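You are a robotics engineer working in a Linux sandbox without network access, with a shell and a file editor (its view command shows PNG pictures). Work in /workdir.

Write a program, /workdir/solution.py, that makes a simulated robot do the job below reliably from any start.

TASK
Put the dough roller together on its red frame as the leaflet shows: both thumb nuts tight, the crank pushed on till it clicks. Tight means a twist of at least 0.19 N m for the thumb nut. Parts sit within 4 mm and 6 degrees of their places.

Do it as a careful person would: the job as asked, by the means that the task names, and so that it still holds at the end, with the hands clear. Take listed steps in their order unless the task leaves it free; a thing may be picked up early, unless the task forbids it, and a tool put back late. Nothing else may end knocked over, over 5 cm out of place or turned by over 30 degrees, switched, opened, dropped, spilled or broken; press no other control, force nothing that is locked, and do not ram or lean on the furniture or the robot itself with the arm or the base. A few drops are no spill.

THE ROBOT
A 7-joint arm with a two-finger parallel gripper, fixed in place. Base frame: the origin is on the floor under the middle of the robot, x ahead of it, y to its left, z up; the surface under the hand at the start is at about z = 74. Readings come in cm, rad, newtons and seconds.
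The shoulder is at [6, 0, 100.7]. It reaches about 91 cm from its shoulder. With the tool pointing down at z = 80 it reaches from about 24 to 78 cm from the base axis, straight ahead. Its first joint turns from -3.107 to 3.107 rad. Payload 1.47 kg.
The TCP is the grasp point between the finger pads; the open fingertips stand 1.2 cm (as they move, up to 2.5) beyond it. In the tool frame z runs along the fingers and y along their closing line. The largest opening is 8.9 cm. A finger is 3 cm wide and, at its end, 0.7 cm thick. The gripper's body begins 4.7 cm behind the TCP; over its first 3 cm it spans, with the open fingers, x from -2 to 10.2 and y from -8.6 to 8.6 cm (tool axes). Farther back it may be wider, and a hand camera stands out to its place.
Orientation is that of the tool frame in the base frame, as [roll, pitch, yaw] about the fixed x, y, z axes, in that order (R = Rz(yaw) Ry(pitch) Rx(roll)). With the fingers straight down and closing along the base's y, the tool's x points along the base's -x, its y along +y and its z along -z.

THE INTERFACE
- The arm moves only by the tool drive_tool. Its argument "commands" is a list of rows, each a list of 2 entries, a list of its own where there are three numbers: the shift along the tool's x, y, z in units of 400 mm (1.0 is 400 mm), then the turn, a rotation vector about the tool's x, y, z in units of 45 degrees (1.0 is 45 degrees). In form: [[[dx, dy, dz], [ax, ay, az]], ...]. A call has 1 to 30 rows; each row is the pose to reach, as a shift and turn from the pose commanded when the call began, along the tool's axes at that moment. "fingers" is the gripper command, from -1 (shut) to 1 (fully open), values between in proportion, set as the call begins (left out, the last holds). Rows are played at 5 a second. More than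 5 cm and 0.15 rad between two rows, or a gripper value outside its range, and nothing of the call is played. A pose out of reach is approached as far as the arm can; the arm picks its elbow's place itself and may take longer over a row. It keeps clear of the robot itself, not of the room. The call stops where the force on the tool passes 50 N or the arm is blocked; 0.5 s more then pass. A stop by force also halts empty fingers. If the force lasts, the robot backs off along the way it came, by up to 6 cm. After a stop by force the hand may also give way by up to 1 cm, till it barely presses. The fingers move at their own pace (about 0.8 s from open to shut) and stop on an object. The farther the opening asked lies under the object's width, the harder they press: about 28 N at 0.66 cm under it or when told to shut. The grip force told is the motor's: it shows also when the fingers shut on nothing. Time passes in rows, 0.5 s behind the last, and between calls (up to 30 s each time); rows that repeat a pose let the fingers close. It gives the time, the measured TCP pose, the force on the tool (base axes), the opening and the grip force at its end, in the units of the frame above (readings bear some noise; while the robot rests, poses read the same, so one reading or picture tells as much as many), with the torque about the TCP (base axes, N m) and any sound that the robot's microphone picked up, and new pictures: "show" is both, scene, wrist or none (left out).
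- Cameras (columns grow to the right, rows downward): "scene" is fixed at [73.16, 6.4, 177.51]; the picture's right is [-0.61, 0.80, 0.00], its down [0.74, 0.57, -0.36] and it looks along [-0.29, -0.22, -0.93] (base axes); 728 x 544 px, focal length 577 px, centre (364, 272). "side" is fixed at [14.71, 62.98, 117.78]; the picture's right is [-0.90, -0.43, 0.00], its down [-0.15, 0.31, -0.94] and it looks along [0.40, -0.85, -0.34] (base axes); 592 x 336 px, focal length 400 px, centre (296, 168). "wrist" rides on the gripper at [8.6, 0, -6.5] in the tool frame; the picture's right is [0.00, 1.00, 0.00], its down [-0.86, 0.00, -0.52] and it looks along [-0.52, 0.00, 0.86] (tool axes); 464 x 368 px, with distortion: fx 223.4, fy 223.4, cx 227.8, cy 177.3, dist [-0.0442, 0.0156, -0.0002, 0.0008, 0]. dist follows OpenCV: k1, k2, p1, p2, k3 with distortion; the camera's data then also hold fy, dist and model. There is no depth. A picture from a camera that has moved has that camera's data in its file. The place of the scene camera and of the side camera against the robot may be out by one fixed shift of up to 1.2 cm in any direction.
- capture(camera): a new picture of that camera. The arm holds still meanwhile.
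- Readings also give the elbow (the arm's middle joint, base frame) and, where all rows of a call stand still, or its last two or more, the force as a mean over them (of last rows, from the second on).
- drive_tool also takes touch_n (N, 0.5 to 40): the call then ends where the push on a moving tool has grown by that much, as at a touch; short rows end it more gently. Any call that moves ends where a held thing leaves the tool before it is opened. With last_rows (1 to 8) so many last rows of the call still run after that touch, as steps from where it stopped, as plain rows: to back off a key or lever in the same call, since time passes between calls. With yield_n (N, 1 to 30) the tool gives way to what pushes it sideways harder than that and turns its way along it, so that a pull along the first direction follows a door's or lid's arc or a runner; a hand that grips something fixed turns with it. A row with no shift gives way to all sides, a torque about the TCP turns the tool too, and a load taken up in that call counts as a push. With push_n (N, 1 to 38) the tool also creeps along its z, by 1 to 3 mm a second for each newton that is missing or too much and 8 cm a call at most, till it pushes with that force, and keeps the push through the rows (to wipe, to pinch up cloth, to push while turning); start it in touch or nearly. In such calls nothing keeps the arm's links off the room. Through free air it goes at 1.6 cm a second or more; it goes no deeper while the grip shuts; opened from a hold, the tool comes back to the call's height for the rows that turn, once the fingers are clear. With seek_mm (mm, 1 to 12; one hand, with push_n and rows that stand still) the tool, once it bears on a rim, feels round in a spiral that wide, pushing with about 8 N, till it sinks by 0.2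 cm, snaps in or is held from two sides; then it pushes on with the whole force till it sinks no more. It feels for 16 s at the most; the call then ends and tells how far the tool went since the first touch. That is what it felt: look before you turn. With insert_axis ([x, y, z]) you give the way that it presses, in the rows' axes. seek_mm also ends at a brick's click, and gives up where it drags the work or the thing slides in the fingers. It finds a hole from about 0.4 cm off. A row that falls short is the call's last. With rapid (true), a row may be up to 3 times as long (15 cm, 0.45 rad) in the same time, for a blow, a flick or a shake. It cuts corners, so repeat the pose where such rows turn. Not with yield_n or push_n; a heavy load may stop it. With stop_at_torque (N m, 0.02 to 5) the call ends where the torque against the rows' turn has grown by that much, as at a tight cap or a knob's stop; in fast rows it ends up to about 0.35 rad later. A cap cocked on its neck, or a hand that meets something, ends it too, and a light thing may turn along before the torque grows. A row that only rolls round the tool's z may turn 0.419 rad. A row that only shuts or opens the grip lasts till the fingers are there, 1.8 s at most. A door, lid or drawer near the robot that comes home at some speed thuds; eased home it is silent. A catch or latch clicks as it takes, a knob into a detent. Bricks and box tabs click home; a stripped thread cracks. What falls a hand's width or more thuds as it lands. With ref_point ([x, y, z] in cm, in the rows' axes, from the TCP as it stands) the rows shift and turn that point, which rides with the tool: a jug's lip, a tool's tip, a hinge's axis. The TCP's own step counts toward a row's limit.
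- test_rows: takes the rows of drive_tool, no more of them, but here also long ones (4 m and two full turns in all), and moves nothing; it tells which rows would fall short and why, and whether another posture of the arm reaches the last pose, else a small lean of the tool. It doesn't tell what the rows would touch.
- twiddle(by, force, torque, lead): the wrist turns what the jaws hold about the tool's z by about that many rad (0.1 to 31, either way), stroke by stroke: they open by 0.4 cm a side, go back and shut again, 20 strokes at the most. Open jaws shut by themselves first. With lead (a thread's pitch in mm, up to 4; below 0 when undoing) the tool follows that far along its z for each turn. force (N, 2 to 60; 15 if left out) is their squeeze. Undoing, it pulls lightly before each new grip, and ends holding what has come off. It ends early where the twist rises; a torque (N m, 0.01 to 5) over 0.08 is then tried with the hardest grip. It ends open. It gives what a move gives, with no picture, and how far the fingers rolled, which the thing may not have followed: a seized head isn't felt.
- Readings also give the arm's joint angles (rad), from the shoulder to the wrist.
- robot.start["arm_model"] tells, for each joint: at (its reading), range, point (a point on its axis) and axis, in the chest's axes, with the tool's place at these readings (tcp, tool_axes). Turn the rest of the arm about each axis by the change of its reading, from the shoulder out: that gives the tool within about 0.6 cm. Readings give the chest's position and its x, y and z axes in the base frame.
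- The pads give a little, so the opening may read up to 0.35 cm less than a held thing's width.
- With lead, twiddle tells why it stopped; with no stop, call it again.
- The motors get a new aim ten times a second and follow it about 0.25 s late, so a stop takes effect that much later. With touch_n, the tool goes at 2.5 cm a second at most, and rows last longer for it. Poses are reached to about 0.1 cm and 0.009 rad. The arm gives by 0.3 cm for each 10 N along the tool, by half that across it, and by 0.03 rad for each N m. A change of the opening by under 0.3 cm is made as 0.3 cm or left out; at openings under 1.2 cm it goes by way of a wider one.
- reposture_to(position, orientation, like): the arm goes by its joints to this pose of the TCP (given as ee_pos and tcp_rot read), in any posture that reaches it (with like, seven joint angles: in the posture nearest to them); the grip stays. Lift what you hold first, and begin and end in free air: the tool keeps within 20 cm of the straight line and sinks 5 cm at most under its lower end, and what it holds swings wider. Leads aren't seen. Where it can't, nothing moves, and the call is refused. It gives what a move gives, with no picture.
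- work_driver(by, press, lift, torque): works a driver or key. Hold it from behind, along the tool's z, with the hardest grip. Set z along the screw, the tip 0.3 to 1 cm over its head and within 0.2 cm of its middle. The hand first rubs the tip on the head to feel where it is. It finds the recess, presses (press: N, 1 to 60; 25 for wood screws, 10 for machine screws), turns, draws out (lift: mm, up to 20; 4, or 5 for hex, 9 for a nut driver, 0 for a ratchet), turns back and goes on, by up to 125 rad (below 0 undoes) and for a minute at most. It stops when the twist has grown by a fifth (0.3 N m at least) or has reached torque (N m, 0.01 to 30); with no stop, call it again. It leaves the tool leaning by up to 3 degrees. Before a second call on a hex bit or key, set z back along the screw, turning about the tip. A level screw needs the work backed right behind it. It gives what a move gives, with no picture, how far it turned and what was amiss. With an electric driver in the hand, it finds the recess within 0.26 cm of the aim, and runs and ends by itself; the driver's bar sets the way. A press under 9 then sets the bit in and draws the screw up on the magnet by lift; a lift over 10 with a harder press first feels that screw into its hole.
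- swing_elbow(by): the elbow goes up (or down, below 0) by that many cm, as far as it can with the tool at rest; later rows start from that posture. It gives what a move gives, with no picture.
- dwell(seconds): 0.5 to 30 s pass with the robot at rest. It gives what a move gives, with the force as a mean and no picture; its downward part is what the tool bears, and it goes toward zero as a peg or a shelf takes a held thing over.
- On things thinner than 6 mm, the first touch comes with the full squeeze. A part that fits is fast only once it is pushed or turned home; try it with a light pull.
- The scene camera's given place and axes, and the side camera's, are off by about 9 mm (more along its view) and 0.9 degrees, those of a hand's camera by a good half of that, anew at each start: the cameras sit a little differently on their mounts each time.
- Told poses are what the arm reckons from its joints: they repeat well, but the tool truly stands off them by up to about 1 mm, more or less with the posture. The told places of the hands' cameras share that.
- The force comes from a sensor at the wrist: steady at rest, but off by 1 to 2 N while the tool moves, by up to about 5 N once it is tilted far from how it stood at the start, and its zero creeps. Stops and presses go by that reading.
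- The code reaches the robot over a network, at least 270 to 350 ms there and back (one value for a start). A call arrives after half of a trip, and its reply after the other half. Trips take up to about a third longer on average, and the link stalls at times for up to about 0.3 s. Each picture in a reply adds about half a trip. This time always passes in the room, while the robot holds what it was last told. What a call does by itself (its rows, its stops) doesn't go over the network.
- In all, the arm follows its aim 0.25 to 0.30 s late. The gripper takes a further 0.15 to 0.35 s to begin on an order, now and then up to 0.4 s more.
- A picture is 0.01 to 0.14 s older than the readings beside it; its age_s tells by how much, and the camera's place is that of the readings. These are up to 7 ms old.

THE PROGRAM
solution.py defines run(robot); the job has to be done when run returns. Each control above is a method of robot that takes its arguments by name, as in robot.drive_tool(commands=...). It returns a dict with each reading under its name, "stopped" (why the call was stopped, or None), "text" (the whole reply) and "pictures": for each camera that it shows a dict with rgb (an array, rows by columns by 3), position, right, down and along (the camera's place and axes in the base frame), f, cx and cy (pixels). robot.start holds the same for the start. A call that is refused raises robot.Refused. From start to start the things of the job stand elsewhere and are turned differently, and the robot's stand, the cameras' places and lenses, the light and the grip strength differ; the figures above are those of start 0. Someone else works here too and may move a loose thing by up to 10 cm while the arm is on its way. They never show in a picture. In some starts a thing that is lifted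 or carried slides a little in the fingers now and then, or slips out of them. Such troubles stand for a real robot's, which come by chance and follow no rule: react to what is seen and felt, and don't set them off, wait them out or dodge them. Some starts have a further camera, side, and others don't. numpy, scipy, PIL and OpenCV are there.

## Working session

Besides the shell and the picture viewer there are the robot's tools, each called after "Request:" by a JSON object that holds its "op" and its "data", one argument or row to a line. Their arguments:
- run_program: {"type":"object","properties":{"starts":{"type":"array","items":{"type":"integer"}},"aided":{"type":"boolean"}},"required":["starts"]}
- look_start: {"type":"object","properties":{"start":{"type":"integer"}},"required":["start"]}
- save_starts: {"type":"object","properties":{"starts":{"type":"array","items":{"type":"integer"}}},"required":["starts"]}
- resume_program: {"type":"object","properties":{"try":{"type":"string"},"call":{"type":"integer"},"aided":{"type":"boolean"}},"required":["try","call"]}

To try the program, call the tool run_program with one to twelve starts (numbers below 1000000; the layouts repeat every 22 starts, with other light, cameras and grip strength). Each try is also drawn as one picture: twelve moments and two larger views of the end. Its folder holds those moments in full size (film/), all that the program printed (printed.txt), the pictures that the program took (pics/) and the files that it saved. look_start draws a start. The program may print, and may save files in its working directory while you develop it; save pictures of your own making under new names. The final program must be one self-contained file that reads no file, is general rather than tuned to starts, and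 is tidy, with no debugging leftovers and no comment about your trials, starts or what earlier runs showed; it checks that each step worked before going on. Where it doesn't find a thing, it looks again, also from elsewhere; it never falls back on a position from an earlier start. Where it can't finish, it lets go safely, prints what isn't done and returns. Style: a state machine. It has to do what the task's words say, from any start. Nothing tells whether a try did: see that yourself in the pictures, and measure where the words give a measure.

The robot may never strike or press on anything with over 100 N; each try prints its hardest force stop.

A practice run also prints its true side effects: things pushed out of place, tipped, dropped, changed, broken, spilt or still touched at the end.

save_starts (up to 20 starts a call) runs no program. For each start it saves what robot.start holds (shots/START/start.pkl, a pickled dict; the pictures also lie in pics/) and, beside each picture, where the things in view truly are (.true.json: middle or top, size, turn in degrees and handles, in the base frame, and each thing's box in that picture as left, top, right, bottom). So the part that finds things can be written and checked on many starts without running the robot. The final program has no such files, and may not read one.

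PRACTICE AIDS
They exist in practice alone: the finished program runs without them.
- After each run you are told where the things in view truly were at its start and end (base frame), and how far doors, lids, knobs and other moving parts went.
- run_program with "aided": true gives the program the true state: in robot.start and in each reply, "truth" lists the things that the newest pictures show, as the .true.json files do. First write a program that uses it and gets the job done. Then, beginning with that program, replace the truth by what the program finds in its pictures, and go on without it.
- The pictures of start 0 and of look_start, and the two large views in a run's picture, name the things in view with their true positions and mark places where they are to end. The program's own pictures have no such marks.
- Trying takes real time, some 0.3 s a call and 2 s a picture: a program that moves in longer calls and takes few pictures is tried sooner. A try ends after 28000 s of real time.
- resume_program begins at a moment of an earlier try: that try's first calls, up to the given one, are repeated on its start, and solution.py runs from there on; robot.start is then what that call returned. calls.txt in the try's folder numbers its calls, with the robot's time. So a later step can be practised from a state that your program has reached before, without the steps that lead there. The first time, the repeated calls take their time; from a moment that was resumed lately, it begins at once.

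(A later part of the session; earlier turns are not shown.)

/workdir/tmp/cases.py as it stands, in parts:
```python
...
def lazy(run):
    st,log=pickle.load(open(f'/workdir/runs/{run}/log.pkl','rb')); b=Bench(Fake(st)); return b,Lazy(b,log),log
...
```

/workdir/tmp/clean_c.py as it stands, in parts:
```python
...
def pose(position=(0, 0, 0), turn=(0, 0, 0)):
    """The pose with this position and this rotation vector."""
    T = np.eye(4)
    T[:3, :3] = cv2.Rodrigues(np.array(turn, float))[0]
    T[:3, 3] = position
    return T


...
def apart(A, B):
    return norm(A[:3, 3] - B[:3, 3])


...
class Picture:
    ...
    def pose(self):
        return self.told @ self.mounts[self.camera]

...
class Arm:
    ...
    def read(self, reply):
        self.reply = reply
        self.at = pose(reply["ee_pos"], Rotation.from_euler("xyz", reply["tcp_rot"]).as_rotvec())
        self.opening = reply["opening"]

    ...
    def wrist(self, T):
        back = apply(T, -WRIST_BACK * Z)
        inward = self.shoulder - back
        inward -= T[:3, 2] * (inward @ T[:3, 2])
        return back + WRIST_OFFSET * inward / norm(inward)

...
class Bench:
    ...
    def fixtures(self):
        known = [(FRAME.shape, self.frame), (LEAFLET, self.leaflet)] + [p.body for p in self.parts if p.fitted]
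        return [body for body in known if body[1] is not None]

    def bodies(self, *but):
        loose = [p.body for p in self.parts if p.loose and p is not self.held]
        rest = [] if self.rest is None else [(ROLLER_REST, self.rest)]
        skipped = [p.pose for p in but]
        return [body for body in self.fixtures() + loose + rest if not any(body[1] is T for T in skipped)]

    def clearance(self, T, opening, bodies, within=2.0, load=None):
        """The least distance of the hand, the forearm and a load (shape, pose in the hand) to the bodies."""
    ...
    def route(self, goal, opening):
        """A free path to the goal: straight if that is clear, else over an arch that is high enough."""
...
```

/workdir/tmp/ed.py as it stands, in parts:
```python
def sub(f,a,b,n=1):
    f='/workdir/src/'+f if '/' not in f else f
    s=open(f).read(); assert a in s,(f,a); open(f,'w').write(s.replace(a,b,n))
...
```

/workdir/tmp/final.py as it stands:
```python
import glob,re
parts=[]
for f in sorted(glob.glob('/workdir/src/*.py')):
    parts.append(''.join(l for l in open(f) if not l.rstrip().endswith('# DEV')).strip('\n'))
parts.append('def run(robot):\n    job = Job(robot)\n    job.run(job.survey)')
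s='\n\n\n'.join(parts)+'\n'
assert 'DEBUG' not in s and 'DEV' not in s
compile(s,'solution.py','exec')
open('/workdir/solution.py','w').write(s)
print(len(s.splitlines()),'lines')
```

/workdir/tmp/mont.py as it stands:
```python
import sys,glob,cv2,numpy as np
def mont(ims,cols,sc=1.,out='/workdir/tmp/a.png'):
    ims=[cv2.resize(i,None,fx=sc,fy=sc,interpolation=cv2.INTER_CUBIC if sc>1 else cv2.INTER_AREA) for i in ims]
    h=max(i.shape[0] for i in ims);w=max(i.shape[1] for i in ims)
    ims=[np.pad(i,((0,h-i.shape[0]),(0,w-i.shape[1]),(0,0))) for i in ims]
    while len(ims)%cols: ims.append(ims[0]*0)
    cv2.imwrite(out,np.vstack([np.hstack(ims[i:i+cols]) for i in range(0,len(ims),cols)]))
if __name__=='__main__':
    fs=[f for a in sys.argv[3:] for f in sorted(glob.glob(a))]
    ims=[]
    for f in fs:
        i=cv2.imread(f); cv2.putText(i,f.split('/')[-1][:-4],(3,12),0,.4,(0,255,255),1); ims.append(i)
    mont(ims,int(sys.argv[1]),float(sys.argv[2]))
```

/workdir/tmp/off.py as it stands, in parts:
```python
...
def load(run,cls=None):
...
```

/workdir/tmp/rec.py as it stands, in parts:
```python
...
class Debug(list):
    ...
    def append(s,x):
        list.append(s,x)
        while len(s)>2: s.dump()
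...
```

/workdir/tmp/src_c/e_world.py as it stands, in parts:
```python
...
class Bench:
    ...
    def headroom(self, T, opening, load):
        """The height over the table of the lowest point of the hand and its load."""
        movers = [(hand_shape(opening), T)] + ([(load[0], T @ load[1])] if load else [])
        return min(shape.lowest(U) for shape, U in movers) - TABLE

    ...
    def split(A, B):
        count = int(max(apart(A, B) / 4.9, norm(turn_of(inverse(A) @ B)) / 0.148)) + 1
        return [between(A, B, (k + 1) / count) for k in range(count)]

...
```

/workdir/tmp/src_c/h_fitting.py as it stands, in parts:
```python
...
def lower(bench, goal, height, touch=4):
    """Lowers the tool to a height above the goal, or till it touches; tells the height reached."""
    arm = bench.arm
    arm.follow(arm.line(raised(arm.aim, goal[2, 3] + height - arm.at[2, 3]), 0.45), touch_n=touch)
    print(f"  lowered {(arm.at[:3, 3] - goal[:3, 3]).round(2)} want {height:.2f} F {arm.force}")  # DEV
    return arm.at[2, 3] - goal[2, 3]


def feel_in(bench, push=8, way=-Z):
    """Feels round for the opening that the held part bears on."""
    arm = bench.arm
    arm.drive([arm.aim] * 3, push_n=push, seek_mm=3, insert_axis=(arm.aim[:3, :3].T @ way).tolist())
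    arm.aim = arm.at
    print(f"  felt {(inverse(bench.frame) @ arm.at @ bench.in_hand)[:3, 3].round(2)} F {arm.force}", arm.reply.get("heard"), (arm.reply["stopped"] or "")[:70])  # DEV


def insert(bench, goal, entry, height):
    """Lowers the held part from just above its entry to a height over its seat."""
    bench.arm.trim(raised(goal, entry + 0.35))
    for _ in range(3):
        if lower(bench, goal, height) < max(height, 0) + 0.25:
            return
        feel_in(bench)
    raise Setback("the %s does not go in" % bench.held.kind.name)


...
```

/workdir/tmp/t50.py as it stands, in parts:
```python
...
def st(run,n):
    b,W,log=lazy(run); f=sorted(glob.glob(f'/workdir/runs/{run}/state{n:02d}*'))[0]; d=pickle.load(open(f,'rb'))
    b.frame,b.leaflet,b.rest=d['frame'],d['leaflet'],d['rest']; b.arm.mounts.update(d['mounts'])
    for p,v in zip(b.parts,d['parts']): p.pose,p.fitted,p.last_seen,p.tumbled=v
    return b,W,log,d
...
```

```bash
cd /workdir && cat src/e_world.py
```

```text
# ---------------------------------------------------------------- what is where

class Part:
    """A part of the kit.

    It is `tumbled` when it may lie in any way, and `elusive` once a whole search has missed it.
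    `doubts` counts the passing views that did not bear out its pose.
    """

    def __init__(self, kind):
        self.kind, self.pose, self.fitted, self.doubts = kind, None, False, 0
        self.last_seen, self.bound_for = None, np.zeros(3)
        self.tumbled = self.elusive = False

    @property
    def loose(self):
        return self.pose is not None and not self.fitted

    @property
    def body(self):
        return self.kind.shape, self.pose


class Bench:
    """Knows where the things are, and moves the arm among them."""

    def __init__(self, robot):
        self.arm = Arm(robot)
        self.frame = self.leaflet = self.rest = None
        kinds = [LONG_ROLLER, SHORT_ROLLER, PLATE, BOARD, BOARD, CRANK] + 2 * [BRASS, SPACER, TOP_BLOCK, NUT]
        self.parts = [Part(kind) for kind in kinds]
        self.held = self.in_hand = self.lay = self.fumbled = None
        self.shunned = []

    def fixtures(self):
        known = [(FRAME.shape, self.frame), (LEAFLET, self.leaflet)] + [p.body for p in self.parts if p.fitted]
        return [body for body in known if body[1] is not None]

    def bodies(self, *but):
        loose = [p.body for p in self.parts if p.loose and p is not self.held]
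        rest = [] if self.rest is None else [(ROLLER_REST, self.rest)]
        skipped = [p.pose for p in but]
        return [body for body in self.fixtures() + loose + rest if not any(body[1] is T for T in skipped)]

    def clearance(self, T, opening, bodies, within=2.0, load=None):
        """The least distance of the hand, the forearm and a load (shape, pose in the hand) to the bodies."""
        movers = [(hand_shape(opening), T)] + ([(load[0], T @ load[1])] if load else [])
        spine = self.arm.spine(T)
        least = min(within, spine[:, 2].min() - 6.5 - TABLE)
        for shape, U in bodies + [(fence, self.frame) for fence in FENCES if self.leaflet is not None]:
            least = min(least, shape.distance(apply(inverse(U), spine)).min() - 6.5)
            for mover, V in movers:
                least = gap(mover, V, shape, U, max(least, 0.01)) if least > 0 else least
        return least

    def headroom(self, T, opening, load):
        """The height over the table of the lowest point of the hand and its load."""
        movers = [(hand_shape(opening), T)] + ([(load[0], T @ load[1])] if load else [])
        return min(shape.lowest(U) for shape, U in movers) - TABLE

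    def detours(self, start, goal):
        """The best few rows of places to pass, so that a load does not go over or by the frame without need."""
        places = apply(inverse(self.frame), [start[:3, 3], goal[:3, 3], self.arm.shoulder])
        a, b, hub = places[:, 0] + 1j * places[:, 1]
        corners = [complex(x, y) for x in (-19, 13) for y in (-18, 18)]
        porches = [complex(x, b.imag) for x in (-19, 13)] + [complex(b.real, y) for y in (-18, 18)]
        ways = [list(way) for count in range(3) for way in itertools.permutations(corners, count)]

        def risk(arc):
            near = ramp(np.hypot(np.maximum(abs(arc.real) - 7, 0), np.maximum(abs(arc.imag) - 8, 0)), 11, 0)
            return 1 + abs(arc[-1] - arc[0]) * (1 + 8 * (near ** 2).mean())

        def cost(way):
            return sum(risk(hub + np.geomspace(p - hub, q - hub, 20)) for p, q in zip([a] + way, way + [b]))

        ways = sorted(ways + [way + [porch] for way in ways for porch in porches], key=cost)[:4]
        return [[self.frame @ flat(place.real, place.imag, 0, 0) for place in way]
                for way in ways if cost(way) < 1.25 * cost(ways[0])]

    def outlines(self, goal):
        """The corners, in polar form, of ever higher paths to the goal."""
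        arm, ways = self.arm, [[]]
        a, b = arm.posture(), arm.polar(goal)
        if self.held:
            start, end = (T @ self.in_hand for T in (arm.aim, goal))
            ways = [[shifted(T, (goal - end)[:3, 3]) for T in way] for way in self.detours(start, end)]
        if not ways[0]:
            yield [a, b]
        for z, way in itertools.product(TABLE + np.arange(8, 34, 3), ways):
            passes = [np.r_[arm.polar(T)[:2], z, (a + (b - a) * (k + 1) / len(way))[3:]] for k, T in enumerate(way)]
            ends = [np.r_[q[:2], max(z, b[2]), q[3:]] for q in passes[-1:] + [b]]
            if z > min(a[2], b[2]):
                yield [a, np.r_[a[:2], max(z, a[2]), a[3:]], *passes, *ends, b]

    def route(self, goal, opening):
        """A free path to the goal: straight if that is clear, else over an arch that is high enough."""
        arm, bodies = self.arm, self.bodies()
        load = (self.held.kind.shape, self.in_hand) if self.held else None
        ends = [(T, self.clearance(T, opening, bodies, load=load)) for T in (arm.aim, goal)]
        floor = min([2.0] + [self.headroom(T, opening, load) - 0.3 for T, _ in ends])
        for widest, knots in itertools.product((1.8, 0.7, 0.15), self.outlines(goal)):
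            path = []
            for q, r in zip(knots, knots[1:]):
                A, B = arm.unpolar(q), arm.unpolar(r)
                turn = abs(r[0] + r[3] - q[0] - q[3]) + 1.2 * norm((r - q)[4:]) + 0.5 * abs(r[0] - q[0]) * norm(q[4:])
                count = int(np.ceil(max(apart(A, B) / 3.8, turn / 0.135) - 1e-6))
                path += [arm.unpolar(q + (r - q) * (k + 1) / count) for k in range(count)]
            slack = min(1.0, arm.slack(goal), arm.slack(arm.aim))
            path = [arm.pulled_in(T, slack) for T in path[:-1]] + [goal]
            halves = [between(A, B, 0.5) for A, B in zip([arm.aim] + path, path)]
            for T in path[:-1] + halves:
                margin = min([widest] + [0.6 * room + 0.2 * apart(T, end) for end, room in ends])
                if self.headroom(T, opening, load) < floor \
                        or self.clearance(T, opening, bodies, load=load) < margin - 0.05:
                    break
            else:
                return [T for A, B in zip([arm.aim] + path, path) for T in self.split(A, B)]
        raise Setback("no free way")

    @staticmethod
    def split(A, B):
        count = int(max(apart(A, B) / 4.9, norm(turn_of(inverse(A) @ B)) / 0.148)) + 1
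        return [between(A, B, (k + 1) / count) for k in range(count)]

    def untangle(self, bearing, twist):
        """Brings the arm into its plain posture, high above the table."""
        arm, q = self.arm, self.arm.posture()
        if q[2] < TABLE + 29:
            arm.follow(arm.line(arm.pulled_in(at_height(arm.aim, TABLE + 30)), 4.0))
        arm.straighten(arm.unpolar(np.array([bearing, 46, TABLE + 32, twist, 0, 0])))

    def travel(self, goal, opening=None, show=None):
        arm = self.arm
        for _ in range(2):
            path = self.route(goal, arm.opening if opening is None else max(opening, arm.opening))
            if arm.follow(path + [goal] * bool(show), opening, show):
                return
            if arm.reply["stopped"]:
                break
            self.untangle(arm.polar(self.frame)[0], arm.polar(goal)[3])
        raise Setback("the arm was held up on its way")

    def viewpoint(self, target, distance, yaw, lean=(0, 0)):
        """The tool pose from which the hand's camera looks at a point."""
        T = tool_pose((0, 0, 0), yaw, lean)
        return shifted(T, target - apply(T, CAMERA_PLACE + distance * CAMERA_LOOK))

    def look(self, goal, opening=None):
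        self.travel(self.arm.pulled_in(goal), opening, "wrist")
        return self.arm.picture()

    def rise(self):
        """Takes the hand straight up, till it is clear of what stands round it."""
        arm = self.arm
        near_frame = self.frame is not None and apart(at_height(arm.at, TABLE), self.frame) < 16
        height = TABLE + (22 if near_frame else 10)
        if arm.at[2, 3] < height:
            arm.follow(arm.line(arm.pulled_in(at_height(arm.aim, height), 0.6)))

    def withdraw(self):
        bearing, _, _, twist, _, _ = self.arm.posture()
        self.travel(self.arm.unpolar(np.array([bearing, 40, TABLE + 32, twist, 0, 0])))
```

```bash
cd /workdir && python3 - <<'E'
import pickle,numpy as np
np.set_printoptions(suppress=True,precision=2,linewidth=200)
start,log=pickle.load(open('runs/029_start107/log.pkl','rb'))
n=0
for name,kw,r,dt in log:
    if name=='capture': continue
    n+=1
    if 88<=n<=96 or (r.get('stopped') and 'force' in r['stopped'] and 'touch' not in r['stopped']):
        print(n,name,len(kw.get('commands',[])),{k:v for k,v in kw.items() if k!='commands'},r['t'],r['ee_pos'],r['tcp_rot'],r['contact_force'],r['joint angles'],r['elbow'],r['stopped'])
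        if r['stopped'] and n==93: print(r['text'][:1800])
E
ls runs/029_start107/film
```

```text
39 drive_tool 19 {'touch_n': 4} 144.4 [60.82, -12.48, 82.59] [3.138, 0.002, 1.572] [-0.1, -0.4, -1.1] [-0.276, 0.469, 0.058, 1.836, -0.037, 0.833, -1.772] [23.28, -4.6, 124.41] stopped in row 19: the force on the tool changed by as much as was asked; the commanded pose now lies on the row's line, as far along as the tool got
51 drive_tool 14 {'touch_n': 4} 175.1 [60.77, -20.12, 85.58] [-3.14, 0.002, 0.002] [0.4, -0.2, 0.4] [-0.225, 0.497, -0.15, 1.702, 0.091, 0.951, -0.412] [23.87, -4.88, 123.99] stopped in row 14: the force on the tool changed by as much as was asked; the commanded pose now lies on the row's line, as far along as the tool got
75 drive_tool 11 {'touch_n': 4} 238.6 [60.86, -12.42, 86.33] [-3.136, 0.002, 1.573] [0.2, -0.2, -1.8] [-0.271, 0.419, 0.056, 1.796, -0.03, 0.932, -1.775] [22.2, -4.19, 125.29] stopped in row 11: the force on the tool changed by as much as was asked; the commanded pose now lies on the row's line, as far along as the tool got
87 drive_tool 5 {'touch_n': 4} 268.2 [60.77, -20.12, 90.28] [-3.136, 0.005, -0.007] [-0.1, -0.3, -0.2] [-0.199, 0.447, -0.187, 1.639, 0.096, 1.072, -0.407] [22.79, -4.4, 124.9] stopped in row 4: the force on the tool changed by as much as was asked; the commanded pose now lies on the row's line, as far along as the tool got
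88 drive_tool 3 {'push_n': 8, 'seek_mm': 3, 'insert_axis': [0.002317993897384254, 0.004389193649793725, 0.9999876808658177]} 287.1 [60.6, -20.05, 88.53] [-3.138, -0.023, 0.01] [0.6, -2.2, 7.5] [-0.208, 0.44, -0.175, 1.707, 0.101, 0.983, -0.429] [22.59, -4.39, 125.01] None
89 drive_tool 1 {'touch_n': 4} 288.3 [60.58, -20.04, 88.53] [-3.137, -0.019, 0.0] [2.1, -2.3, 2.2] [-0.206, 0.442, -0.175, 1.703, 0.103, 0.988, -0.421] [22.59, -4.39, 125.01] None
90 drive_tool 5 {'fingers': -0.4112359550561798} 290.7 [60.53, -19.94, 88.48] [-3.133, -0.016, -0.002] [0.1, -1.2, 2.8] [-0.206, 0.443, -0.175, 1.702, 0.105, 0.993, -0.419] [22.7, -4.4, 124.99] None
91 drive_tool 3 {} 292.4 [60.51, -19.89, 92.82] [-3.133, -0.012, -0.002] [0.1, -0.2, 0.2] [-0.204, 0.4, -0.178, 1.637, 0.091, 1.103, -0.408] [21.59, -4.19, 125.71] None
92 drive_tool 4 {'show': 'wrist', 'fingers': 0.5730337078651684} 294.1 [56.53, -12.77, 94.53] [3.14, 0.009, -0.002] [-0.1, -0.3, 0.0] [-0.105, 0.197, -0.154, 1.862, 0.03, 1.094, -0.267] [16.7, -1.87, 128.4] None
93 drive_tool 14 {'show': 'wrist', 'fingers': -0.2359550561797753} 297.7 [63.74, -18.47, 90.97] [3.084, -0.044, -0.487] [-0.4, 0.4, 1.2] [-0.103, 0.494, -0.23, 1.564, 0.051, 1.063, 0.159] [24.19, -3.1, 124.11] stopped in row 7: the force on the tool passed its limit at 50 N (the readings are from after the stop); the commanded pose is now the measured one
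t: 297.7
ee_pos: [63.74, -18.47, 90.97]
tcp_rot: [3.084, -0.044, -0.487]
contact_force: [-0.4, 0.4, 1.2]
torque: [0.05, -0.01, -0.01]
opening: 3.4
grasp_force: 0.0
joint angles: [-0.103, 0.494, -0.23, 1.564, 0.051, 1.063, 0.159]
elbow: [24.19, -3.1, 124.11]
joints allow a turn about the tool's z of: [3.316, -3.491]
chest position: [0.02, -0.0, 100.71]
chest axes: [[1.0, 0.0, 0.0], [0.0, 1.0, 0.0], [0.0, 0.0, 1.0]]
stops so far: 1, the hardest at 50 N
stopped in row 7: the force on the tool passed its limit at 50 N (the readings are from after the stop); the commanded pose is now the measured one
94 drive_tool 3 {} 299.5 [63.7, -18.5, 96.01] [3.086, -0.049, -0.485] [0.0, -0.3, -0.2] [-0.105, 0.45, -0.234, 1.484, 0.042, 1.18, 0.157] [23.11, -2.99, 124.92] None
95 drive_tool 10 {'show': 'wrist', 'fingers': 0.05617977528089879} 303.0 [74.9, -29.56, 82.92] [3.14, -0.216, 0.355] [0.3, -0.3, 0.0] [-0.456, 1.121, 0.017, 0.754, 0.152, 1.121, -0.859] [31.79, -12.5, 108.71] None
96 drive_tool 2 {'fingers': 0.05617977528089879} 304.9 [74.93, -29.56, 80.09] [3.14, -0.217, 0.352] [-0.2, -0.6, 0.3] [-0.456, 1.152, 0.021, 0.775, 0.154, 1.066, -0.866] [32.01, -12.6, 107.81] None
101 drive_tool 9 {'touch_n': 3} 317.7 [69.27, -27.06, 77.02] [3.14, -0.215, -0.4] [0.0, -0.3, 0.7] [-0.258, 0.85, -0.188, 1.45, 0.22, 0.644, -0.131] [30.3, -7.49, 116.11] stopped in row 9: the force on the tool changed by as much as was asked; the commanded pose now lies on the row's line, as far along as the tool got
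113 drive_tool 5 {'touch_n': 4} 348.0 [60.78, -6.93, 90.34] [-3.134, 0.008, 0.003] [-0.9, -0.5, 0.2] [0.066, 0.346, -0.22, 1.789, 0.093, 1.026, -0.192] [20.79, -0.19, 126.48] stopped in row 4: the force on the tool changed by as much as was asked; the commanded pose now lies on the row's line, as far along as the tool got
115 drive_tool 2 {'touch_n': 4} 352.4 [60.66, -6.87, 89.62] [-3.14, 0.0, -0.005] [-0.3, -0.4, 0.8] [0.068, 0.344, -0.218, 1.813, 0.091, 0.995, -0.182] [20.79, -0.08, 126.51] stopped in row 2: the force on the tool changed by as much as was asked; the commanded pose now lies on the row's line, as far along as the tool got
117 drive_tool 2 {'touch_n': 4} 360.4 [60.51, -6.86, 89.62] [-3.14, -0.024, 0.005] [0.1, -0.3, 0.8] [0.066, 0.321, -0.215, 1.852, 0.089, 0.953, -0.192] [20.21, -0.21, 126.9] stopped in row 2: the force on the tool changed by as much as was asked; the commanded pose now lies on the row's line, as far along as the tool got
123 drive_tool 5 {'touch_n': 4} 379.2 [60.67, -6.93, 90.27] [-3.138, 0.003, 0.005] [-0.1, -0.4, 0.0] [0.054, 0.339, -0.204, 1.799, 0.084, 1.016, -0.188] [20.62, -0.29, 126.6] stopped in row 4: the force on the tool changed by as much as was asked; the commanded pose now lies on the row's line, as far along as the tool got
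135 drive_tool 9 {'touch_n': 3} 419.4 [43.98, -37.06, 76.44] [3.141, 0.003, -0.772] [-0.4, -0.4, 0.7] [-0.435, 0.536, -0.353, 1.984, 0.288, 0.672, -0.199] [22.6, -9.7, 123.39] stopped in row 9: the force on the tool changed by as much as was asked; the commanded pose now lies on the row's line, as far along as the tool got
144 drive_tool 9 {'touch_n': 3} 444.8 [42.12, -39.1, 82.99] [-3.114, -1.152, 0.77] [-0.4, -0.4, 1.0] [-1.33, 0.784, 0.15, 1.609, 0.892, 1.487, -2.419] [12.59, -23.5, 117.79] stopped in row 9: the force on the tool changed by as much as was asked; the commanded pose now lies on the row's line, as far along as the tool got
159 drive_tool 3 {'touch_n': 4} 485.7 [54.58, -6.98, 83.65] [1.69, -0.028, 0.252] [-0.4, -0.3, -0.6] [0.042, 0.654, 0.356, 2.096, -1.541, 1.688, 1.192] [27.7, 2.68, 120.88] stopped in row 3: the force on the tool changed by as much as was asked; the commanded pose now lies on the row's line, as far along as the tool got
164 drive_tool 6 {'touch_n': 3.5} 492.4 [54.67, -6.91, 83.22] [1.695, -0.029, 0.253] [0.3, -1.2, -0.1] [0.047, 0.665, 0.349, 2.089, -1.543, 1.681, 1.196] [27.89, 2.81, 120.7] stopped in row 4: the force on the tool changed by as much as was asked; the commanded pose now lies on the row's line, as far along as the tool got
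173 drive_tool 10 {'touch_n': 3} 526.5 [76.3, -45.1, 77.24] [-2.515, 0.004, -2.149] [-0.1, 0.0, 1.2] [-0.424, 1.316, -0.311, 0.806, 0.494, 0.44, 1.356] [32.3, -13.58, 103.31] stopped in row 8: the force on the tool changed by as much as was asked; the commanded pose now lies on the row's line, as far along as the tool got
182 drive_tool 10 {'touch_n': 3} 567.8 [68.75, -47.0, 77.38] [-2.726, 0.004, -2.216] [-0.6, 0.0, 0.8] [-0.447, 1.143, -0.349, 1.021, 0.475, 0.623, 1.353] [31.09, -14.0, 108.39] stopped in row 8: the force on the tool changed by as much as was asked; the commanded pose now lies on the row's line, as far along as the tool got
193 drive_tool 9 {'touch_n': 3} 607.3 [43.59, -39.68, 77.51] [-3.136, -0.407, -0.79] [-0.8, 0.1, 0.5] [-0.705, 0.428, -0.054, 2.279, 0.396, 0.031, -0.354] [18.69, -11.2, 125.22] stopped in row 9: the force on the tool changed by as much as was asked; the commanded pose now lies on the row's line, as far along as the tool got
202 drive_tool 9 {'touch_n': 3} 633.4 [41.94, -41.6, 82.99] [-3.087, -1.145, 0.707] [-0.8, -0.1, 1.1] [-1.433, 0.84, 0.267, 1.536, 0.819, 1.449, -2.337] [10.82, -24.78, 116.48] stopped in row 9: the force on the tool changed by as much as was asked; the commanded pose now lies on the row's line, as far along as the tool got
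218 drive_tool 6 {'touch_n': 3.5} 678.6 [65.57, -6.57, 83.29] [1.686, -0.03, 0.265] [-0.7, -0.9, 0.1] [0.597, 0.894, -0.38, 1.693, -1.264, 1.283, 0.956] [28.5, 13.0, 115.3] stopped in row 6: the force on the tool changed by as much as was asked; the commanded pose now lies on the row's line, as far along as the tool got
231 drive_tool 5 {'touch_n': 4} 713.9 [60.83, -13.36, 89.63] [-3.135, -0.002, 1.574] [-0.7, -0.3, -1.5] [-0.309, 0.386, 0.08, 1.742, -0.035, 1.023, -1.789] [21.3, -4.4, 125.91] stopped in row 5: the force on the tool changed by as much as was asked; the commanded pose now lies on the row's line, as far along as the tool got
243 drive_tool 4 {'touch_n': 4} 742.8 [62.66, -20.04, 91.46] [3.133, 0.012, 0.005] [-0.7, -0.2, 1.3] [-0.269, 0.494, -0.086, 1.525, 0.03, 1.131, -0.361] [23.7, -5.32, 123.99] stopped in row 3: the force on the tool changed by as much as was asked; the commanded pose now lies on the row's line, as far along as the tool got
256 drive_tool 4 {'touch_n': 4} 904.9 [58.73, -6.84, 91.45] [3.136, 0.0, 0.012] [-0.7, -0.4, 0.9] [-0.131, 0.253, 0.003, 1.878, -0.007, 1.011, -0.138] [18.3, -1.61, 127.79] stopped in row 3: the force on the tool changed by as much as was asked; the commanded pose now lies on the row's line, as far along as the tool got
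267 drive_tool 9 {'touch_n': 3} 1059.6 [64.67, -31.26, 76.67] [-3.135, -0.012, -0.503] [-0.2, -0.1, 1.2] [-0.38, 0.906, -0.164, 1.29, 0.168, 0.946, -0.077] [30.1, -10.49, 114.71] stopped in row 9: the force on the tool changed by as much as was asked; the commanded pose now lies on the row's line, as far along as the tool got
00_0s.png
01_72s.png
02_97s.png
03_144s.png
04_186s.png
05_264s.png
06_339s.png
07_472s.png
08_561s.png
09_741s.png
10_970s.png
11_1099s.png
```

```bash
cd /workdir && grep -n "def tip_length" -A40 src/b_models.py; cat tmp/t50.py | head -30; grep -n "route(\|travel(\|\.look(" src/*.py | cut -c1-170; ls runs/029_start107/*.pkl
```

```text
228:def tip_length(opening):
229-    """How far the fingertips stand beyond the TCP."""
230-    return np.sqrt(5.5 ** 2 - (opening / 2 - 0.9) ** 2) - 2.99
231-
232-
233-def hand_shape(opening):
234-    opening = round(float(opening), 1)
235-    if opening not in HAND_SHAPES:
236-        s, tip, pad = Shape(0.8), tip_length(opening), opening / 2
237-        widest = min(pad + 5.1, 7.05 + (pad - 2.2) * 0.72)
238-        for v in (-1, 1):
239-            s.box((-1.6, 1.6), (v * pad, v * (pad + 0.7)), (tip - 4, tip))
240-            s.box((-1.3, 1.3), (v * pad, v * (pad + 1.15)), (tip - 3.5, tip - 0.25))
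241-            s.box((-1.2, 1.2), (v * pad, v * (pad + 1.5)), (tip - 3.5, tip - 0.65))
242-            s.box((-1.6, 1.6), (v * (pad + 0.2), v * (pad + 2.2)), (tip - 6.5, tip - 3.5))
243-            s.box((-1.2, 1.2), (v * (pad + 2.2), v * (pad + 3.2)), (tip - 8, tip - 4.2))
244-            s.box((-0.9, 0.9), (v * (pad + 3.2), v * widest), (tip - 10, tip - 5.2))
245-        s.step = 1.2
246-        s.box((-2.3, 2.3), (-5.2, 5.2), (-7, -4.7))
247-        s.box((-3.0, 3.0), (-5.2, 5.2), (-11, -7))
248-        s.box((-3.9, 3.9), (-5.5, 5.5), (-20, -11))
249-        s.box((-5.7, -3), (-1.9, 1.9), (-12.6, -7.9))
250-        s.box((3, 7), (-0.6, 0.6), (-13, -7.4))
251-        s.fingers = copy.copy(s)
252-        s.box((7, 10.4), (-1.6, 1.6), (-9.2, -5))
253-        HAND_SHAPES[opening] = s
254-    return HAND_SHAPES[opening]
255-
256-
257-CAMERA_PLACE, CAMERA_LOOK = np.array([8.6, 0, -6.5]), np.array([-0.517, 0, 0.856])
from cases import *
def st(run,n):
    b,W,log=lazy(run); f=sorted(glob.glob(f'/workdir/runs/{run}/state{n:02d}*'))[0]; d=pickle.load(open(f,'rb'))
    b.frame,b.leaflet,b.rest=d['frame'],d['leaflet'],d['rest']; b.arm.mounts.update(d['mounts'])
    for p,v in zip(b.parts,d['parts']): p.pose,p.fitted,p.last_seen,p.tumbled=v
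    return b,W,log,d
if __name__=='__main__':
    b,W,log,d=st('025_start79',1); ks=[k for k in W.keys_ if 38<k<48]; print(ks)
    steps=leaflet_steps(); pics=[W[k] for k in ks[:2]]
    ims=[]
    for n in (1,4,7,0,3,6):
        s=steps[n]; s.seat=pose(s.place); t=time.time(); U,sure=caught_in_fork(b,s,pics); D=inverse(b.frame)@U
        print(s.kind.name,s.place,s.kind.shape.middle(D).round(2),(turn_of(D)/DEG).round(),round(sure,2),round(time.time()-t,1))
        if n==1:
            ims=[draw(p,[(s.kind.shape,U)]) for p in pics]
            part=next(p for p in b.parts if p.kind is BRASS and not p.fitted); part.pose=U
            g=useful_grasp(b,part,U); print(g and (g.attitude is None,g.opening,pol(b,U@g.tool)))
    cv2.imwrite('m.jpg',np.hstack(ims))
src/e_world.py:95:    def route(self, goal, opening):
src/e_world.py:132:    def travel(self, goal, opening=None, show=None):
src/e_world.py:135:            path = self.route(goal, arm.opening if opening is None else max(opening, arm.opening))
src/e_world.py:149:        self.travel(self.arm.pulled_in(goal), opening, "wrist")
src/e_world.py:162:        self.travel(self.arm.unpolar(np.array([bearing, 40, TABLE + 32, twist, 0, 0])))
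src/f_survey.py:243:            return bench.look(T, FULL_OPENING)
src/f_survey.py:244:    return bench.look(arm.unpolar(np.array([bearing, 60, TABLE + 32, np.pi, 0.3, 0])), FULL_OPENING)
src/f_survey.py:305:            picture = bench.look(arm.unpolar(np.array([bearing, 48, TABLE + 36, np.pi, 0, 0])), FULL_OPENING)
src/f_survey.py:315:    views = [bench.look(bench.viewpoint(target, 29 + attempt, bearing + twist), FULL_OPENING) for twist in twists]
src/g_grasp.py:153:        bench.travel(raised(T, 4), grasp.opening)
src/g_grasp.py:244:    bench.travel(shifted(start, 8 * way), 0)
src/g_grasp.py:339:        measure_hold(bench, bench.look(raised(spot, 3) @ inverse(bench.in_hand)))
src/h_fitting.py:68:    path = bench.route(stops[0], arm.opening)
src/h_fitting.py:162:    bench.travel(raised(start, 6), 0)
src/h_fitting.py:196:    bench.travel(raised(T, 3), 4.1)
src/h_fitting.py:262:        pictures.append(bench.look(at_height(view, max(view[2, 3], TABLE + 20.5)), 7))
src/i_job.py:70:            picture = bench.look(above, self.grasp.opening)
runs/029_start107/log.pkl
runs/029_start107/state01_18.pkl
runs/029_start107/state02_30.pkl
runs/029_start107/state03_42.pkl
runs/029_start107/state04_54.pkl
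runs/029_start107/state05_67.pkl
runs/029_start107/state06_78.pkl
runs/029_start107/state07_92.pkl
runs/029_start107/state08_128.pkl
runs/029_start107/state09_168.pkl
runs/029_start107/state10_222.pkl
runs/029_start107/state11_234.pkl
runs/029_start107/state12_247.pkl
runs/029_start107/state13_260.pkl
runs/029_start107/state14_282.pkl
```

```bash
cd /workdir/tmp && cat cases.py | head -50; cat > t60.py <<'E'
from t50 import *
np.set_printoptions(suppress=True,precision=2,linewidth=200)
b,W,log,d=st('029_start107',7)
calls=[l for l in log if l[0]!='capture']
b.arm.read(calls[91][2]); b.arm.aim=d['aim']
rows=calls[92][1]['commands']
path=[b.arm.aim@pose(np.array(r[0])*40,np.array(r[1])*np.pi/4) for r in rows]
for T in path:
    print(T[:3,3],[round(b.clearance(T,w,b.bodies()),2) for w in (7,5.2,3.4)])
t=time.time(); p=b.route(path[-1],7); print(len(p),time.time()-t)
E
python3 t60.py
```

```text
from t33 import *
import os,re
KINDS={k.name:k for k in (BRASS,SPACER,TOP_BLOCK,LONG_ROLLER,SHORT_ROLLER,BOARD,PLATE,NUT,CRANK)}
class Lazy(dict):
    def __init__(s,b,log): s.b,s.log,s.keys_=b,log,[i+1 for i,l in enumerate(log) if 'wrist' in l[2].get('pictures',{})]
    def __missing__(s,k):
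        if len(s)>12: s.clear()
        s.b.arm.read(next(l[2] for l in s.log[k-1::-1] if 'ee_pos' in l[2])); p=s[k]=s.b.arm.picture('wrist',s.log[k-1][2]); p.call=k; return p
def lazy(run):
    st,log=pickle.load(open(f'/workdir/runs/{run}/log.pkl','rb')); b=Bench(Fake(st)); return b,Lazy(b,log),log
def meet(p,q):
    a,u,c,v=p.pose[:3,3],p.pose[:3,2],q.pose[:3,3],q.pose[:3,2]
    (s,t),*_=np.linalg.lstsq(np.c_[u,-v],c-a,rcond=None); return (a+s*u+c+t*v)/2,norm(a+s*u-c-t*v),s
def build(run):
    b,W,log=lazy(run)
    states=sorted((pickle.load(open(f,'rb')) for f in glob.glob(f'/workdir/runs/{run}/state*')),key=lambda d:d['call'])
    if not states: return []
    b.arm.mounts.update(states[0]['mounts']); out=[]; ks=W.keys_
    ncall=np.cumsum([l[0]!='capture' for l in log])
    for i,j in zip(ks,ks[1:]):
        op=[log[k-1][2].get('opening',0)>8.5 for k in (i,j)]
        if i<8 or not op[1] or 'truth' not in log[j-1][2]: continue
        if op[0]:
            P,miss,s=meet(W[i],W[j])
            if j-i>3 or miss>1.5 or not 10<s<42 or P[2]<TABLE-1: continue
        else:
            i=j; T=W[j].pose; s=(TABLE-T[2,3])/T[2,2]; P=T[:3,3]+s*T[:3,2]
            if abs(s-29.5)>1.5: continue
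        d=([d for d in states if d['call']<=ncall[i-1]] or [None])[-1]; first=d is None; d=d or states[0]
        tr=log[i-1][2]['truth']+log[j-1][2]['truth']; tr=list({(t['name'],tuple(np.round(t['centre']))):t for t in tr if t['name'] in KINDS}.values())
        kinds=[p.kind for p in b.parts]; parts=[]; left=list(tr)
        for k,v in zip(kinds,d['parts']):
            T=v[0]; m=None if T is None else next((t for t in left if t['name']==k.name and norm(k.shape.middle(T)-t['centre'])<1.3),None)
            if m: left.remove(m)
            parts.append([T,v[1] and not (first and not m),bool(m)])
        for t in left:
            k=KINDS[t['name']]; c=np.array(t['centre']); dist=norm((c-P)[:2])
            if dist>22: continue
            free=[n for n,(kk,v) in enumerate(zip(kinds,parts)) if kk is k and not v[1] and not v[2]]
            if not free: continue
            close=s<0.6*norm(k.shape.hi.max(0)-k.shape.lo.min(0))+15.5 or abs(s-30)>3.5
            if close and dist>9: continue
            ps=[[None if (not v[2] and not v[1] and (kk is k or v[0] is None or any(p.holds(p.project(v[0][:3,3]),40) and not p.hidden(v[0][None,:3,3],[])[0] for p in (W[i],W[j])))) else v[0],v[1]] for kk,v in zip(kinds,parts)]
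            out.append(dict(run=run,calls=(i,j),P=P,close=close,truth=t,n=free[0],parts=ps,frame=d['frame'],leaflet=d['leaflet'],rest=d['rest'],mounts=d['mounts']))
    return out
CACHE={}
def stage(c):
    if c['run'] not in CACHE:
        CACHE.clear(); CACHE[c['run']]=lazy(c['run'])[:2]
    b,W=CACHE[c['run']]; b.frame,b.leaflet,b.rest=c['frame'],c['leaflet'],c['rest']; b.arm.mounts.update(c['mounts'])
[ 58.15 -14.21  94.28] [2.0, 2.0, 2.0]
[ 59.76 -15.38  93.43] [2.0, 2.0, 2.0]
[ 61.35 -16.61  92.59] [2.0, 2.0, np.float64(1.83)]
[ 62.92 -17.87  91.75] [np.float64(1.97), np.float64(1.19), np.float64(0.89)]
[ 64.46 -19.18  90.9 ] [np.float64(1.78), np.float64(0.81), np.float64(-0.04)]
[ 65.98 -20.53  90.06] [2.0, np.float64(1.55), np.float64(1.08)]
[ 67.48 -21.92  89.22] [2.0, 2.0, 2.0]
[ 68.95 -23.35  88.37] [2.0, 2.0, 2.0]
[ 70.39 -24.82  87.53] [2.0, 2.0, 2.0]
[ 71.81 -26.34  86.69] [2.0, 2.0, 2.0]
[ 73.19 -27.89  85.84] [2.0, 2.0, 2.0]
[ 74.37 -29.41  85.  ] [2.0, 2.0, 2.0]
[ 74.55 -29.49  83.02] [2.0, 2.0, 2.0]
[ 74.55 -29.49  83.02] [2.0, 2.0, 2.0]
13 0.19037795066833496
```

```bash
cd /workdir/tmp && cat > e34.py <<'E'
from ed import *
sub('e_world.py','''        """A free path to the goal: straight if that is clear, else over an arch that is high enough."""
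        arm, bodies = self.arm, self.bodies()
        load = (self.held.kind.shape, self.in_hand) if self.held else None
        ends = [(T, self.clearance(T, opening, bodies, load=load)) for T in (arm.aim, goal)]
        floor = min([2.0] + [self.headroom(T, opening, load) - 0.3 for T, _ in ends])
''','''        """A free path to the goal: straight if that is clear, else over an arch that is high enough.

        The fingers go from their present opening to the given one on the way.
        """
        arm, bodies = self.arm, self.bodies()
        load = (self.held.kind.shape, self.in_hand) if self.held else None
        openings = np.linspace(opening, arm.opening, 1 + int(np.ceil(max(abs(opening - arm.opening) - 0.3, 0) / 3)))
        ends = [(T, [self.clearance(T, w, bodies, load=load) for w in openings]) for T in (arm.aim, goal)]
        floor = min([2.0] + [self.headroom(T, opening, load) - 0.3 for T, _ in ends])
''')
sub('e_world.py','''            for T in path[:-1] + halves:
                margin = min([widest] + [0.6 * room + 0.2 * apart(T, end) for end, room in ends])
                if self.headroom(T, opening, load) < floor \\
                        or self.clearance(T, opening, bodies, load=load) < margin - 0.05:
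''','''            for (k, width), T in itertools.product(enumerate(openings), path[:-1] + halves):
                margin = min([widest] + [0.6 * rooms[k] + 0.2 * apart(T, end) for end, rooms in ends])
                if self.headroom(T, opening, load) < floor \\
                        or self.clearance(T, width, bodies, load=load) < margin - 0.05:
''')
sub('e_world.py','self.route(goal, arm.opening if opening is None else max(opening, arm.opening))','self.route(goal, arm.opening if opening is None else opening)')
sub('h_fitting.py','''    for _ in range(3):
        if lower(bench, goal, height) < max(height, 0) + 0.25:
            return
        feel_in(bench)
''','''    for attempt in range(4):
        if attempt:
            feel_in(bench)
        if lower(bench, goal, height) < max(height, 0) + 0.25:
            return
''')
E
python3 e34.py; head -12 t33.py; grep -n "solution\|src" t3[0-9].py t2*.py common.py 2>/dev/null | head -5; grep -c felt ../runs/029_*/out.txt | tr '\n' ' '; python3 - <<'E'
import json,glob,numpy as np
for f in sorted(glob.glob('/workdir/runs/028_start97/pics/*wrist.json')):
    d=json.load(open(f)); print(f.split('/')[-1][:3],np.array(d['position']).round(0),end='; ')
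E
```

```text
from t17 import *
def state(run,n):
    b,pics,log=load(run); d=pickle.load(open(sorted(glob.glob(f'/workdir/runs/{run}/state{n:02d}*'))[0],'rb'))
    b.frame,b.leaflet,b.rest=d['frame'],d['leaflet'],d['rest']; b.arm.mounts.update(d['mounts'])
    for p,v in zip(b.parts,d['parts']): p.pose,p.fitted,p.last_seen,p.tumbled=v
    return b,{p.call:p for p in pics if p.camera=='wrist'},log
if __name__=='__main__':
    b,W,log=state('018_start41',9); part=next(p for p in b.parts if p.kind is BOARD and not p.fitted); b.arm.robot.calls=lambda:0
    t=time.time(); find_part(b,part,[W[205]],(68,-13),(24,24),True); print(time.time()-t)
    t=time.time(); find_part(b,part,[W[205],W[206],W[207]],(68,-13),(24,24),True); print(time.time()-t,part.pose)
    for f in (lambda:useful_grasp(b,part,part.pose),lambda:fetching_grasp(b,part)):
        t=time.time(); g=f(); print(time.time()-t,g and (pol(b,part.pose@g.tool),g.opening,g.askew,(inverse(b.frame)@part.pose@g.tool)[:3,3]))
../runs/029_start104/out.txt:4 ../runs/029_start105/out.txt:1 ../runs/029_start106/out.txt:1 ../runs/029_start107/out.txt:5 ../runs/029_start108/out.txt:2 ../runs/029_start109/out.txt:0 ../runs/029_start110/out.txt:1 ../runs/029_start111/out.txt:2 ../runs/029_start112/out.txt:3 ../runs/029_start113/out.txt:0 ../runs/029_start114/out.txt:2 ../runs/029_start97/out.txt:0 000 [ 29.  -9. 114.]; 002 [ 45. -12. 106.]; 003 [ 64. -21. 106.]; 005 [ 73.  -2. 106.]; 006 [ 55.   7. 106.]; 008 [ 72. -47. 107.]; 010 [ 78.  20. 103.]; 011 [ 51. -23.  90.]; 015 [ 51. -23.  84.]; 018 [ 70. -15.  97.]; 030 [ 66.  -8. 101.]; 031 [ 53. -31.  90.]; 035 [ 53. -31.  84.]; 039 [ 53. -31.  90.]; 040 [ 49. -27.  90.]; 044 [ 49. -27.  84.]; 047 [70. -2. 97.]; 055 [ 65.  -9. 101.]; 056 [51. 27. 91.]; 060 [51. 27. 85.]; 063 [61.  1.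 97.]; 071 [ 61.   2. 101.]; 072 [ 64. -35.  91.]; 076 [ 64. -35.  85.]; 078 [ 70. -15.  99.]; 085 [ 65.  -8. 101.]; 086 [ 82. -28.  90.]; 090 [ 82. -28.  84.]; 092 [ 77. -25.  87.]; 097 [ 66. -30.  91.]; 101 [ 66. -30.  85.]; 104 [70. -2. 99.]; 114 [ 65.  -9. 100.]; 115 [58. 28. 90.]; 119 [58. 28. 84.]; 121 [61.  1. 96.]; 123 [61.  1. 97.]; 130 [ 61.   2. 102.]; 131 [ 53. -33.  90.]; 135 [ 53. -33.  84.]; 137 [ 70. -15.  98.]; 144 [ 65.  -8. 102.]; 145 [ 82. -37.  92.]; 148 [ 81. -37.  86.]; 150 [ 67. -38.  89.]; 155 [ 66. -27.  90.]; 158 [ 66. -27.  84.]; 162 [70. -2. 98.]; 171 [ 65.  -9. 102.]; 172 [42. -4. 93.]; 175 [42. -4. 87.]; 179 [ 48. -36.  83.]; 183 [ 53. -37. 100.]; 190 [59.  6. 86.]; 198 [62.  6. 84.]; 201 [ 59.  -8. 101.]; 202 [ 80. -11.  89.]; 206 [ 80. -11.  83.]; 208 [ 59. -32.  86.]; 212 [ 64. -34.  85.]; 216 [ 64. -34.  79.]; 218 [ 49. -32.  97.]; 223 [ 50. -40. 100.]; 230 [76.  7. 86.]; 238 [73.  7. 84.]; 241 [ 68.  -8. 101.]; 242 [82. 19. 89.]; 245 [82. 19. 83.]; 248 [61. -0. 98.]; 254 [ 61.   2. 104.]; 255 [ 80. -18.  89.]; 258 [ 80. -18.  83.]; 261 [ 72. -15.  99.]; 270 [ 70. -22. 105.]; 271 [ 76. -47.  92.]; 274 [ 76. -47.  86.]; 276 [ 64. -44.  89.]; 280 [ 66. -45.  89.]; 283 [ 66. -45.  83.]; 285 [68. -2. 99.]; 295 [ 69.  -4. 105.]; 296 [ 68. -41.  89.]; 299 [ 68. -41.  83.]; 301 [ 65. -32.  89.]; 308 [ 64. -30. 101.]; 
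```

```bash
cd /workdir && cat > solution.py <<'E'
def run(robot):
    print(robot.start["text"][:1500])
E
cat runs/028_start97/pics/121_wrist.json; echo; cat runs/028_start97/pics/123_wrist.json; cd tmp; python3 t60.py | tail -1; sed -n 1,12p t17.py
```

```text
{"position": [60.84, 1.43, 96.34], "right": [0.9998, -0.0069, -0.0216], "down": [0.0052, -0.8601, 0.51], "along": [-0.0221, -0.5101, -0.8599], "f": 223.4, "cx": 227.8, "cy": 177.3, "fy": 223.4, "dist": [-0.0442, 0.0156, -0.0002, 0.0008, 0], "model": "radial", "age_s": 0.12}
{"position": [61.06, 1.25, 96.98], "right": [0.9999, -0.002, -0.0154], "down": [0.0062, -0.858, 0.5136], "along": [-0.0142, -0.5136, -0.8579], "f": 223.4, "cx": 227.8, "cy": 177.3, "fy": 223.4, "dist": [-0.0442, 0.0156, -0.0002, 0.0008, 0], "model": "radial", "age_s": 0.128}13 0.16728663444519043
from off import *
from kin import Kin
def setup(s):
    st=pickle.load(open(f'/workdir/shots/{s}/start.pkl','rb')); b=Bench(Fake(st)); arm=b.arm
    c=spot_frame([arm.picture('scene'),arm.picture('wrist')]); b.frame=flat(*c,45*DEG if s==16 else 0)
    T=truth(s); used=set()
    lf=[t for t in T if t['name']=='leaflet']
    b.leaflet=b.frame@flat(24,0,0,0)@pose(turn=(0,-LEAFLET_SLOPE,0))
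    for p in b.parts:
        for t in T:
            if t['name']==p.kind.name and tuple(t['centre']) not in used:
                used.add(tuple(t['centre'])); off=90 if p.kind in (BOARD,PLATE,LONG_ROLLER,SHORT_ROLLER) else 0
```

Request:
{"op": "resume_program", "data": {
  "try": "028_start97",
  "call": 94
}}

```text
start 97: the program ran to its end; ended at 290 s after 0 calls; force stops 0; side effects: roller idle is still touched; picture: runs/030_start97/film.png
truly, at the start (base frame, cm): brass bearing block middle [44.9, -16.5, 74.9], turned 43.0 degrees; brass bearing block middle [45.9, -25.8, 74.9], turned 50.0 degrees; spacer block middle [74.0, -26.6, 75.7], turned -10.0 degrees; spacer block middle [56.1, -32.2, 75.7], turned 70.0 degrees; top block middle [54.7, -24.7, 75.2], turned -14.0 degrees; top block middle [74.9, -35.4, 75.2], turned 167.0 degrees; long-axled roller middle [52.8, 17.2, 76.4], turned 11.0 degrees; short-axled roller middle [59.5, 19.4, 76.4], turned 11.0 degrees; feed board middle [74.3, -3.8, 74.5], turned -52.0 degrees; feed board middle [41.4, -3.5, 74.5], turned 139.0 degrees; top plate middle [73.8, 17.2, 74.5], turned 13.0 degrees; crank middle [66.4, -31.2, 74.9], turned -5.0 degrees; thumb nut middle [69.9, -43.5, 74.7], turned 143.0 degrees; thumb nut middle [72.0, -15.8, 74.7], turned -162.0 degrees
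truly, at the end (base frame, cm): brass bearing block middle [60.8, -15.1, 80.1], turned 90.0 degrees; brass bearing block middle [60.8, -1.9, 80.1], turned 90.0 degrees; spacer block middle [60.8, -1.8, 82.7], turned 90.0 degrees; spacer block middle [60.8, -15.1, 82.7], turned 90.0 degrees; top block middle [54.7, -24.7, 75.2], turned -14.0 degrees; top block middle [74.9, -35.4, 75.2], turned 167.0 degrees; long-axled roller middle [60.8, -8.9, 80.9], turned 0.0 degrees; short-axled roller middle [60.5, -7.7, 88.6], turned 2.0 degrees; feed board middle [74.3, -3.8, 74.5], turned -52.0 degrees; feed board middle [41.4, -3.5, 74.5], turned 139.0 degrees; top plate middle [73.8, 17.2, 74.5], turned 13.0 degrees; crank middle [66.4, -31.2, 74.9], turned -5.0 degrees; thumb nut middle [69.9, -43.5, 74.7], turned 143.0 degrees; thumb nut middle [72.0, -15.8, 74.7], turned -162.0 degrees; roller rest middle [56.0, 18.3, 75.0], turned -79.0 degrees; leaflet middle [92.2, -13.6, 87.3], turned -91.0 degrees
t: 290.2
ee_pos: [60.52, -7.13, 89.79]
tcp_rot: [-3.121, -0.009, 1.564]
contact_force: [-0.4, -0.1, -2.1]
torque: [0.04, -0.08, 0.01]
opening: 3.16
grasp_force: 27.4
joint angles: [-0.192, 0.346, 0.068, 1.792, -0.019, 1.026, -1.682]
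elbow: [20.7, -2.49, 126.48]
joints allow a turn about the tool's z of: [5.411, -1.396]
chest position: [-0.01, -0.01, 100.69]
chest axes: [[1.0, 0.0, 0.0], [0.0, 1.0, 0.0], [0.0, 0.0, 1.0]]
```

```bash
cd /workdir && python3 tmp/final.py && python3 tmp/lint.py; cd tmp; head -8 off.py; cat > t61.py <<'E'
from t50 import *
np.set_printoptions(suppress=True,precision=2,linewidth=200)
tot=[]
for run in sorted(os.path.basename(f) for f in glob.glob('/workdir/runs/029_*')):
    b,W,log=lazy(run); calls=[l for l in log if l[0]!='capture']
    for f in sorted(glob.glob(f'/workdir/runs/{run}/state*'))[:-1]:
        d=pickle.load(open(f,'rb'))
        b.frame,b.leaflet,b.rest=d['frame'],d['leaflet'],d['rest']
        for p,v in zip(b.parts,d['parts']): p.pose,p.fitted,p.last_seen,p.tumbled=v
        n=d['call']; b.arm.read(calls[n-1][2]); b.arm.aim=d['aim']; kw=calls[n][1]
        if 'show' not in kw or 'fingers' not in kw: continue
        path=[b.arm.aim@pose(np.array(r[0])*40,np.array(r[1])*np.pi/4) for r in kw['commands']]
        w=(kw['fingers']+1)/2*8.9
        old=min(b.clearance(T,w,b.fixtures()) for T in path[:-2]) if len(path)>2 else 2
        t=time.time()
        try: p=b.route(path[-1],w)
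        except Setback: print(run,f[-15:],'NO WAY'); continue
        dt=time.time()-t; new=min([b.clearance(T,w,b.fixtures()) for T in p[:-1]]+[2])
        tot.append((old,new,len(path)-1,len(p),dt))
        if old<1.2 or len(p)!=len(path)-1: print(run,f[-15:],round(w,1),np.array(tot[-1]))
tot=np.array(tot); print(len(tot),tot.mean(0),tot.min(0),tot.max(0))
E
timeout 500 python3 t61.py
```

```text
2214 lines
unused global run
import sys,glob,pickle,time
sys.path.insert(0,'/workdir/tmp')
exec(''.join(open(f).read()+'\n\n' for f in sorted(glob.glob('/workdir/src/*.py'))))
from lay import truth
from mont import mont
np.set_printoptions(precision=3,suppress=True,linewidth=150)
class Fake:
    def __init__(s,start): s.start=start
029_start104 /state01_21.pkl 3.4 [ 1.96  2.   11.   12.    0.42]
029_start105 /state03_53.pkl 3.4 [ 2.    2.   26.   27.    1.29]
029_start106 /state01_18.pkl 3.4 [ 1.74  2.   16.   17.    0.52]
029_start106 state06_113.pkl 3.4 [ 0.93  1.86 10.   11.    0.35]
029_start106 state13_270.pkl 3.2 [ 1.73  1.97 17.   18.    0.67]
029_start107 /state07_92.pkl 3.4 [-0.04  2.   13.   15.    0.55]
029_start107 state11_234.pkl 4.1 [ 1.78  2.   17.   18.    0.58]
029_start107 state13_260.pkl 3.4 [ 1.91  2.   11.   10.    0.42]
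029_start109 /state03_52.pkl 3.4 [ 1.68  2.   28.   29.    0.82]
029_start109 state07_101.pkl 3.4 [ 0.82  2.    9.   12.    0.37]
029_start110 state10_171.pkl 6.9 [ 2.    2.   10.   11.    0.19]
029_start111 /state04_56.pkl 3.4 [ 1.08  2.   10.   11.    0.19]
029_start111 state13_257.pkl 3.2 [ 1.39  2.   14.   15.    0.47]
029_start112 /state03_61.pkl 3.4 [ 1.62  2.   25.   26.    0.71]
029_start114 /state07_92.pkl 4.7 [ 1.82  2.   12.   14.    0.43]
029_start114 state10_175.pkl 6.9 [ 1.79  2.   15.   16.    0.46]
029_start97 /state04_59.pkl 4.7 [ 1.84  2.    9.   10.    0.18]
029_start97 state07_105.pkl 4.7 [ 2.    2.   11.   12.    0.32]
029_start97 state09_154.pkl 6.5 [ 1.87  2.    9.   10.    0.36]
029_start97 state13_237.pkl 3.2 [ 1.62  2.   13.   14.    0.43]
155 [ 1.9   1.99 13.49 13.63  0.4 ] [-0.04  1.43  6.    6.    0.06] [ 2.    2.   28.   29.    1.77]
```

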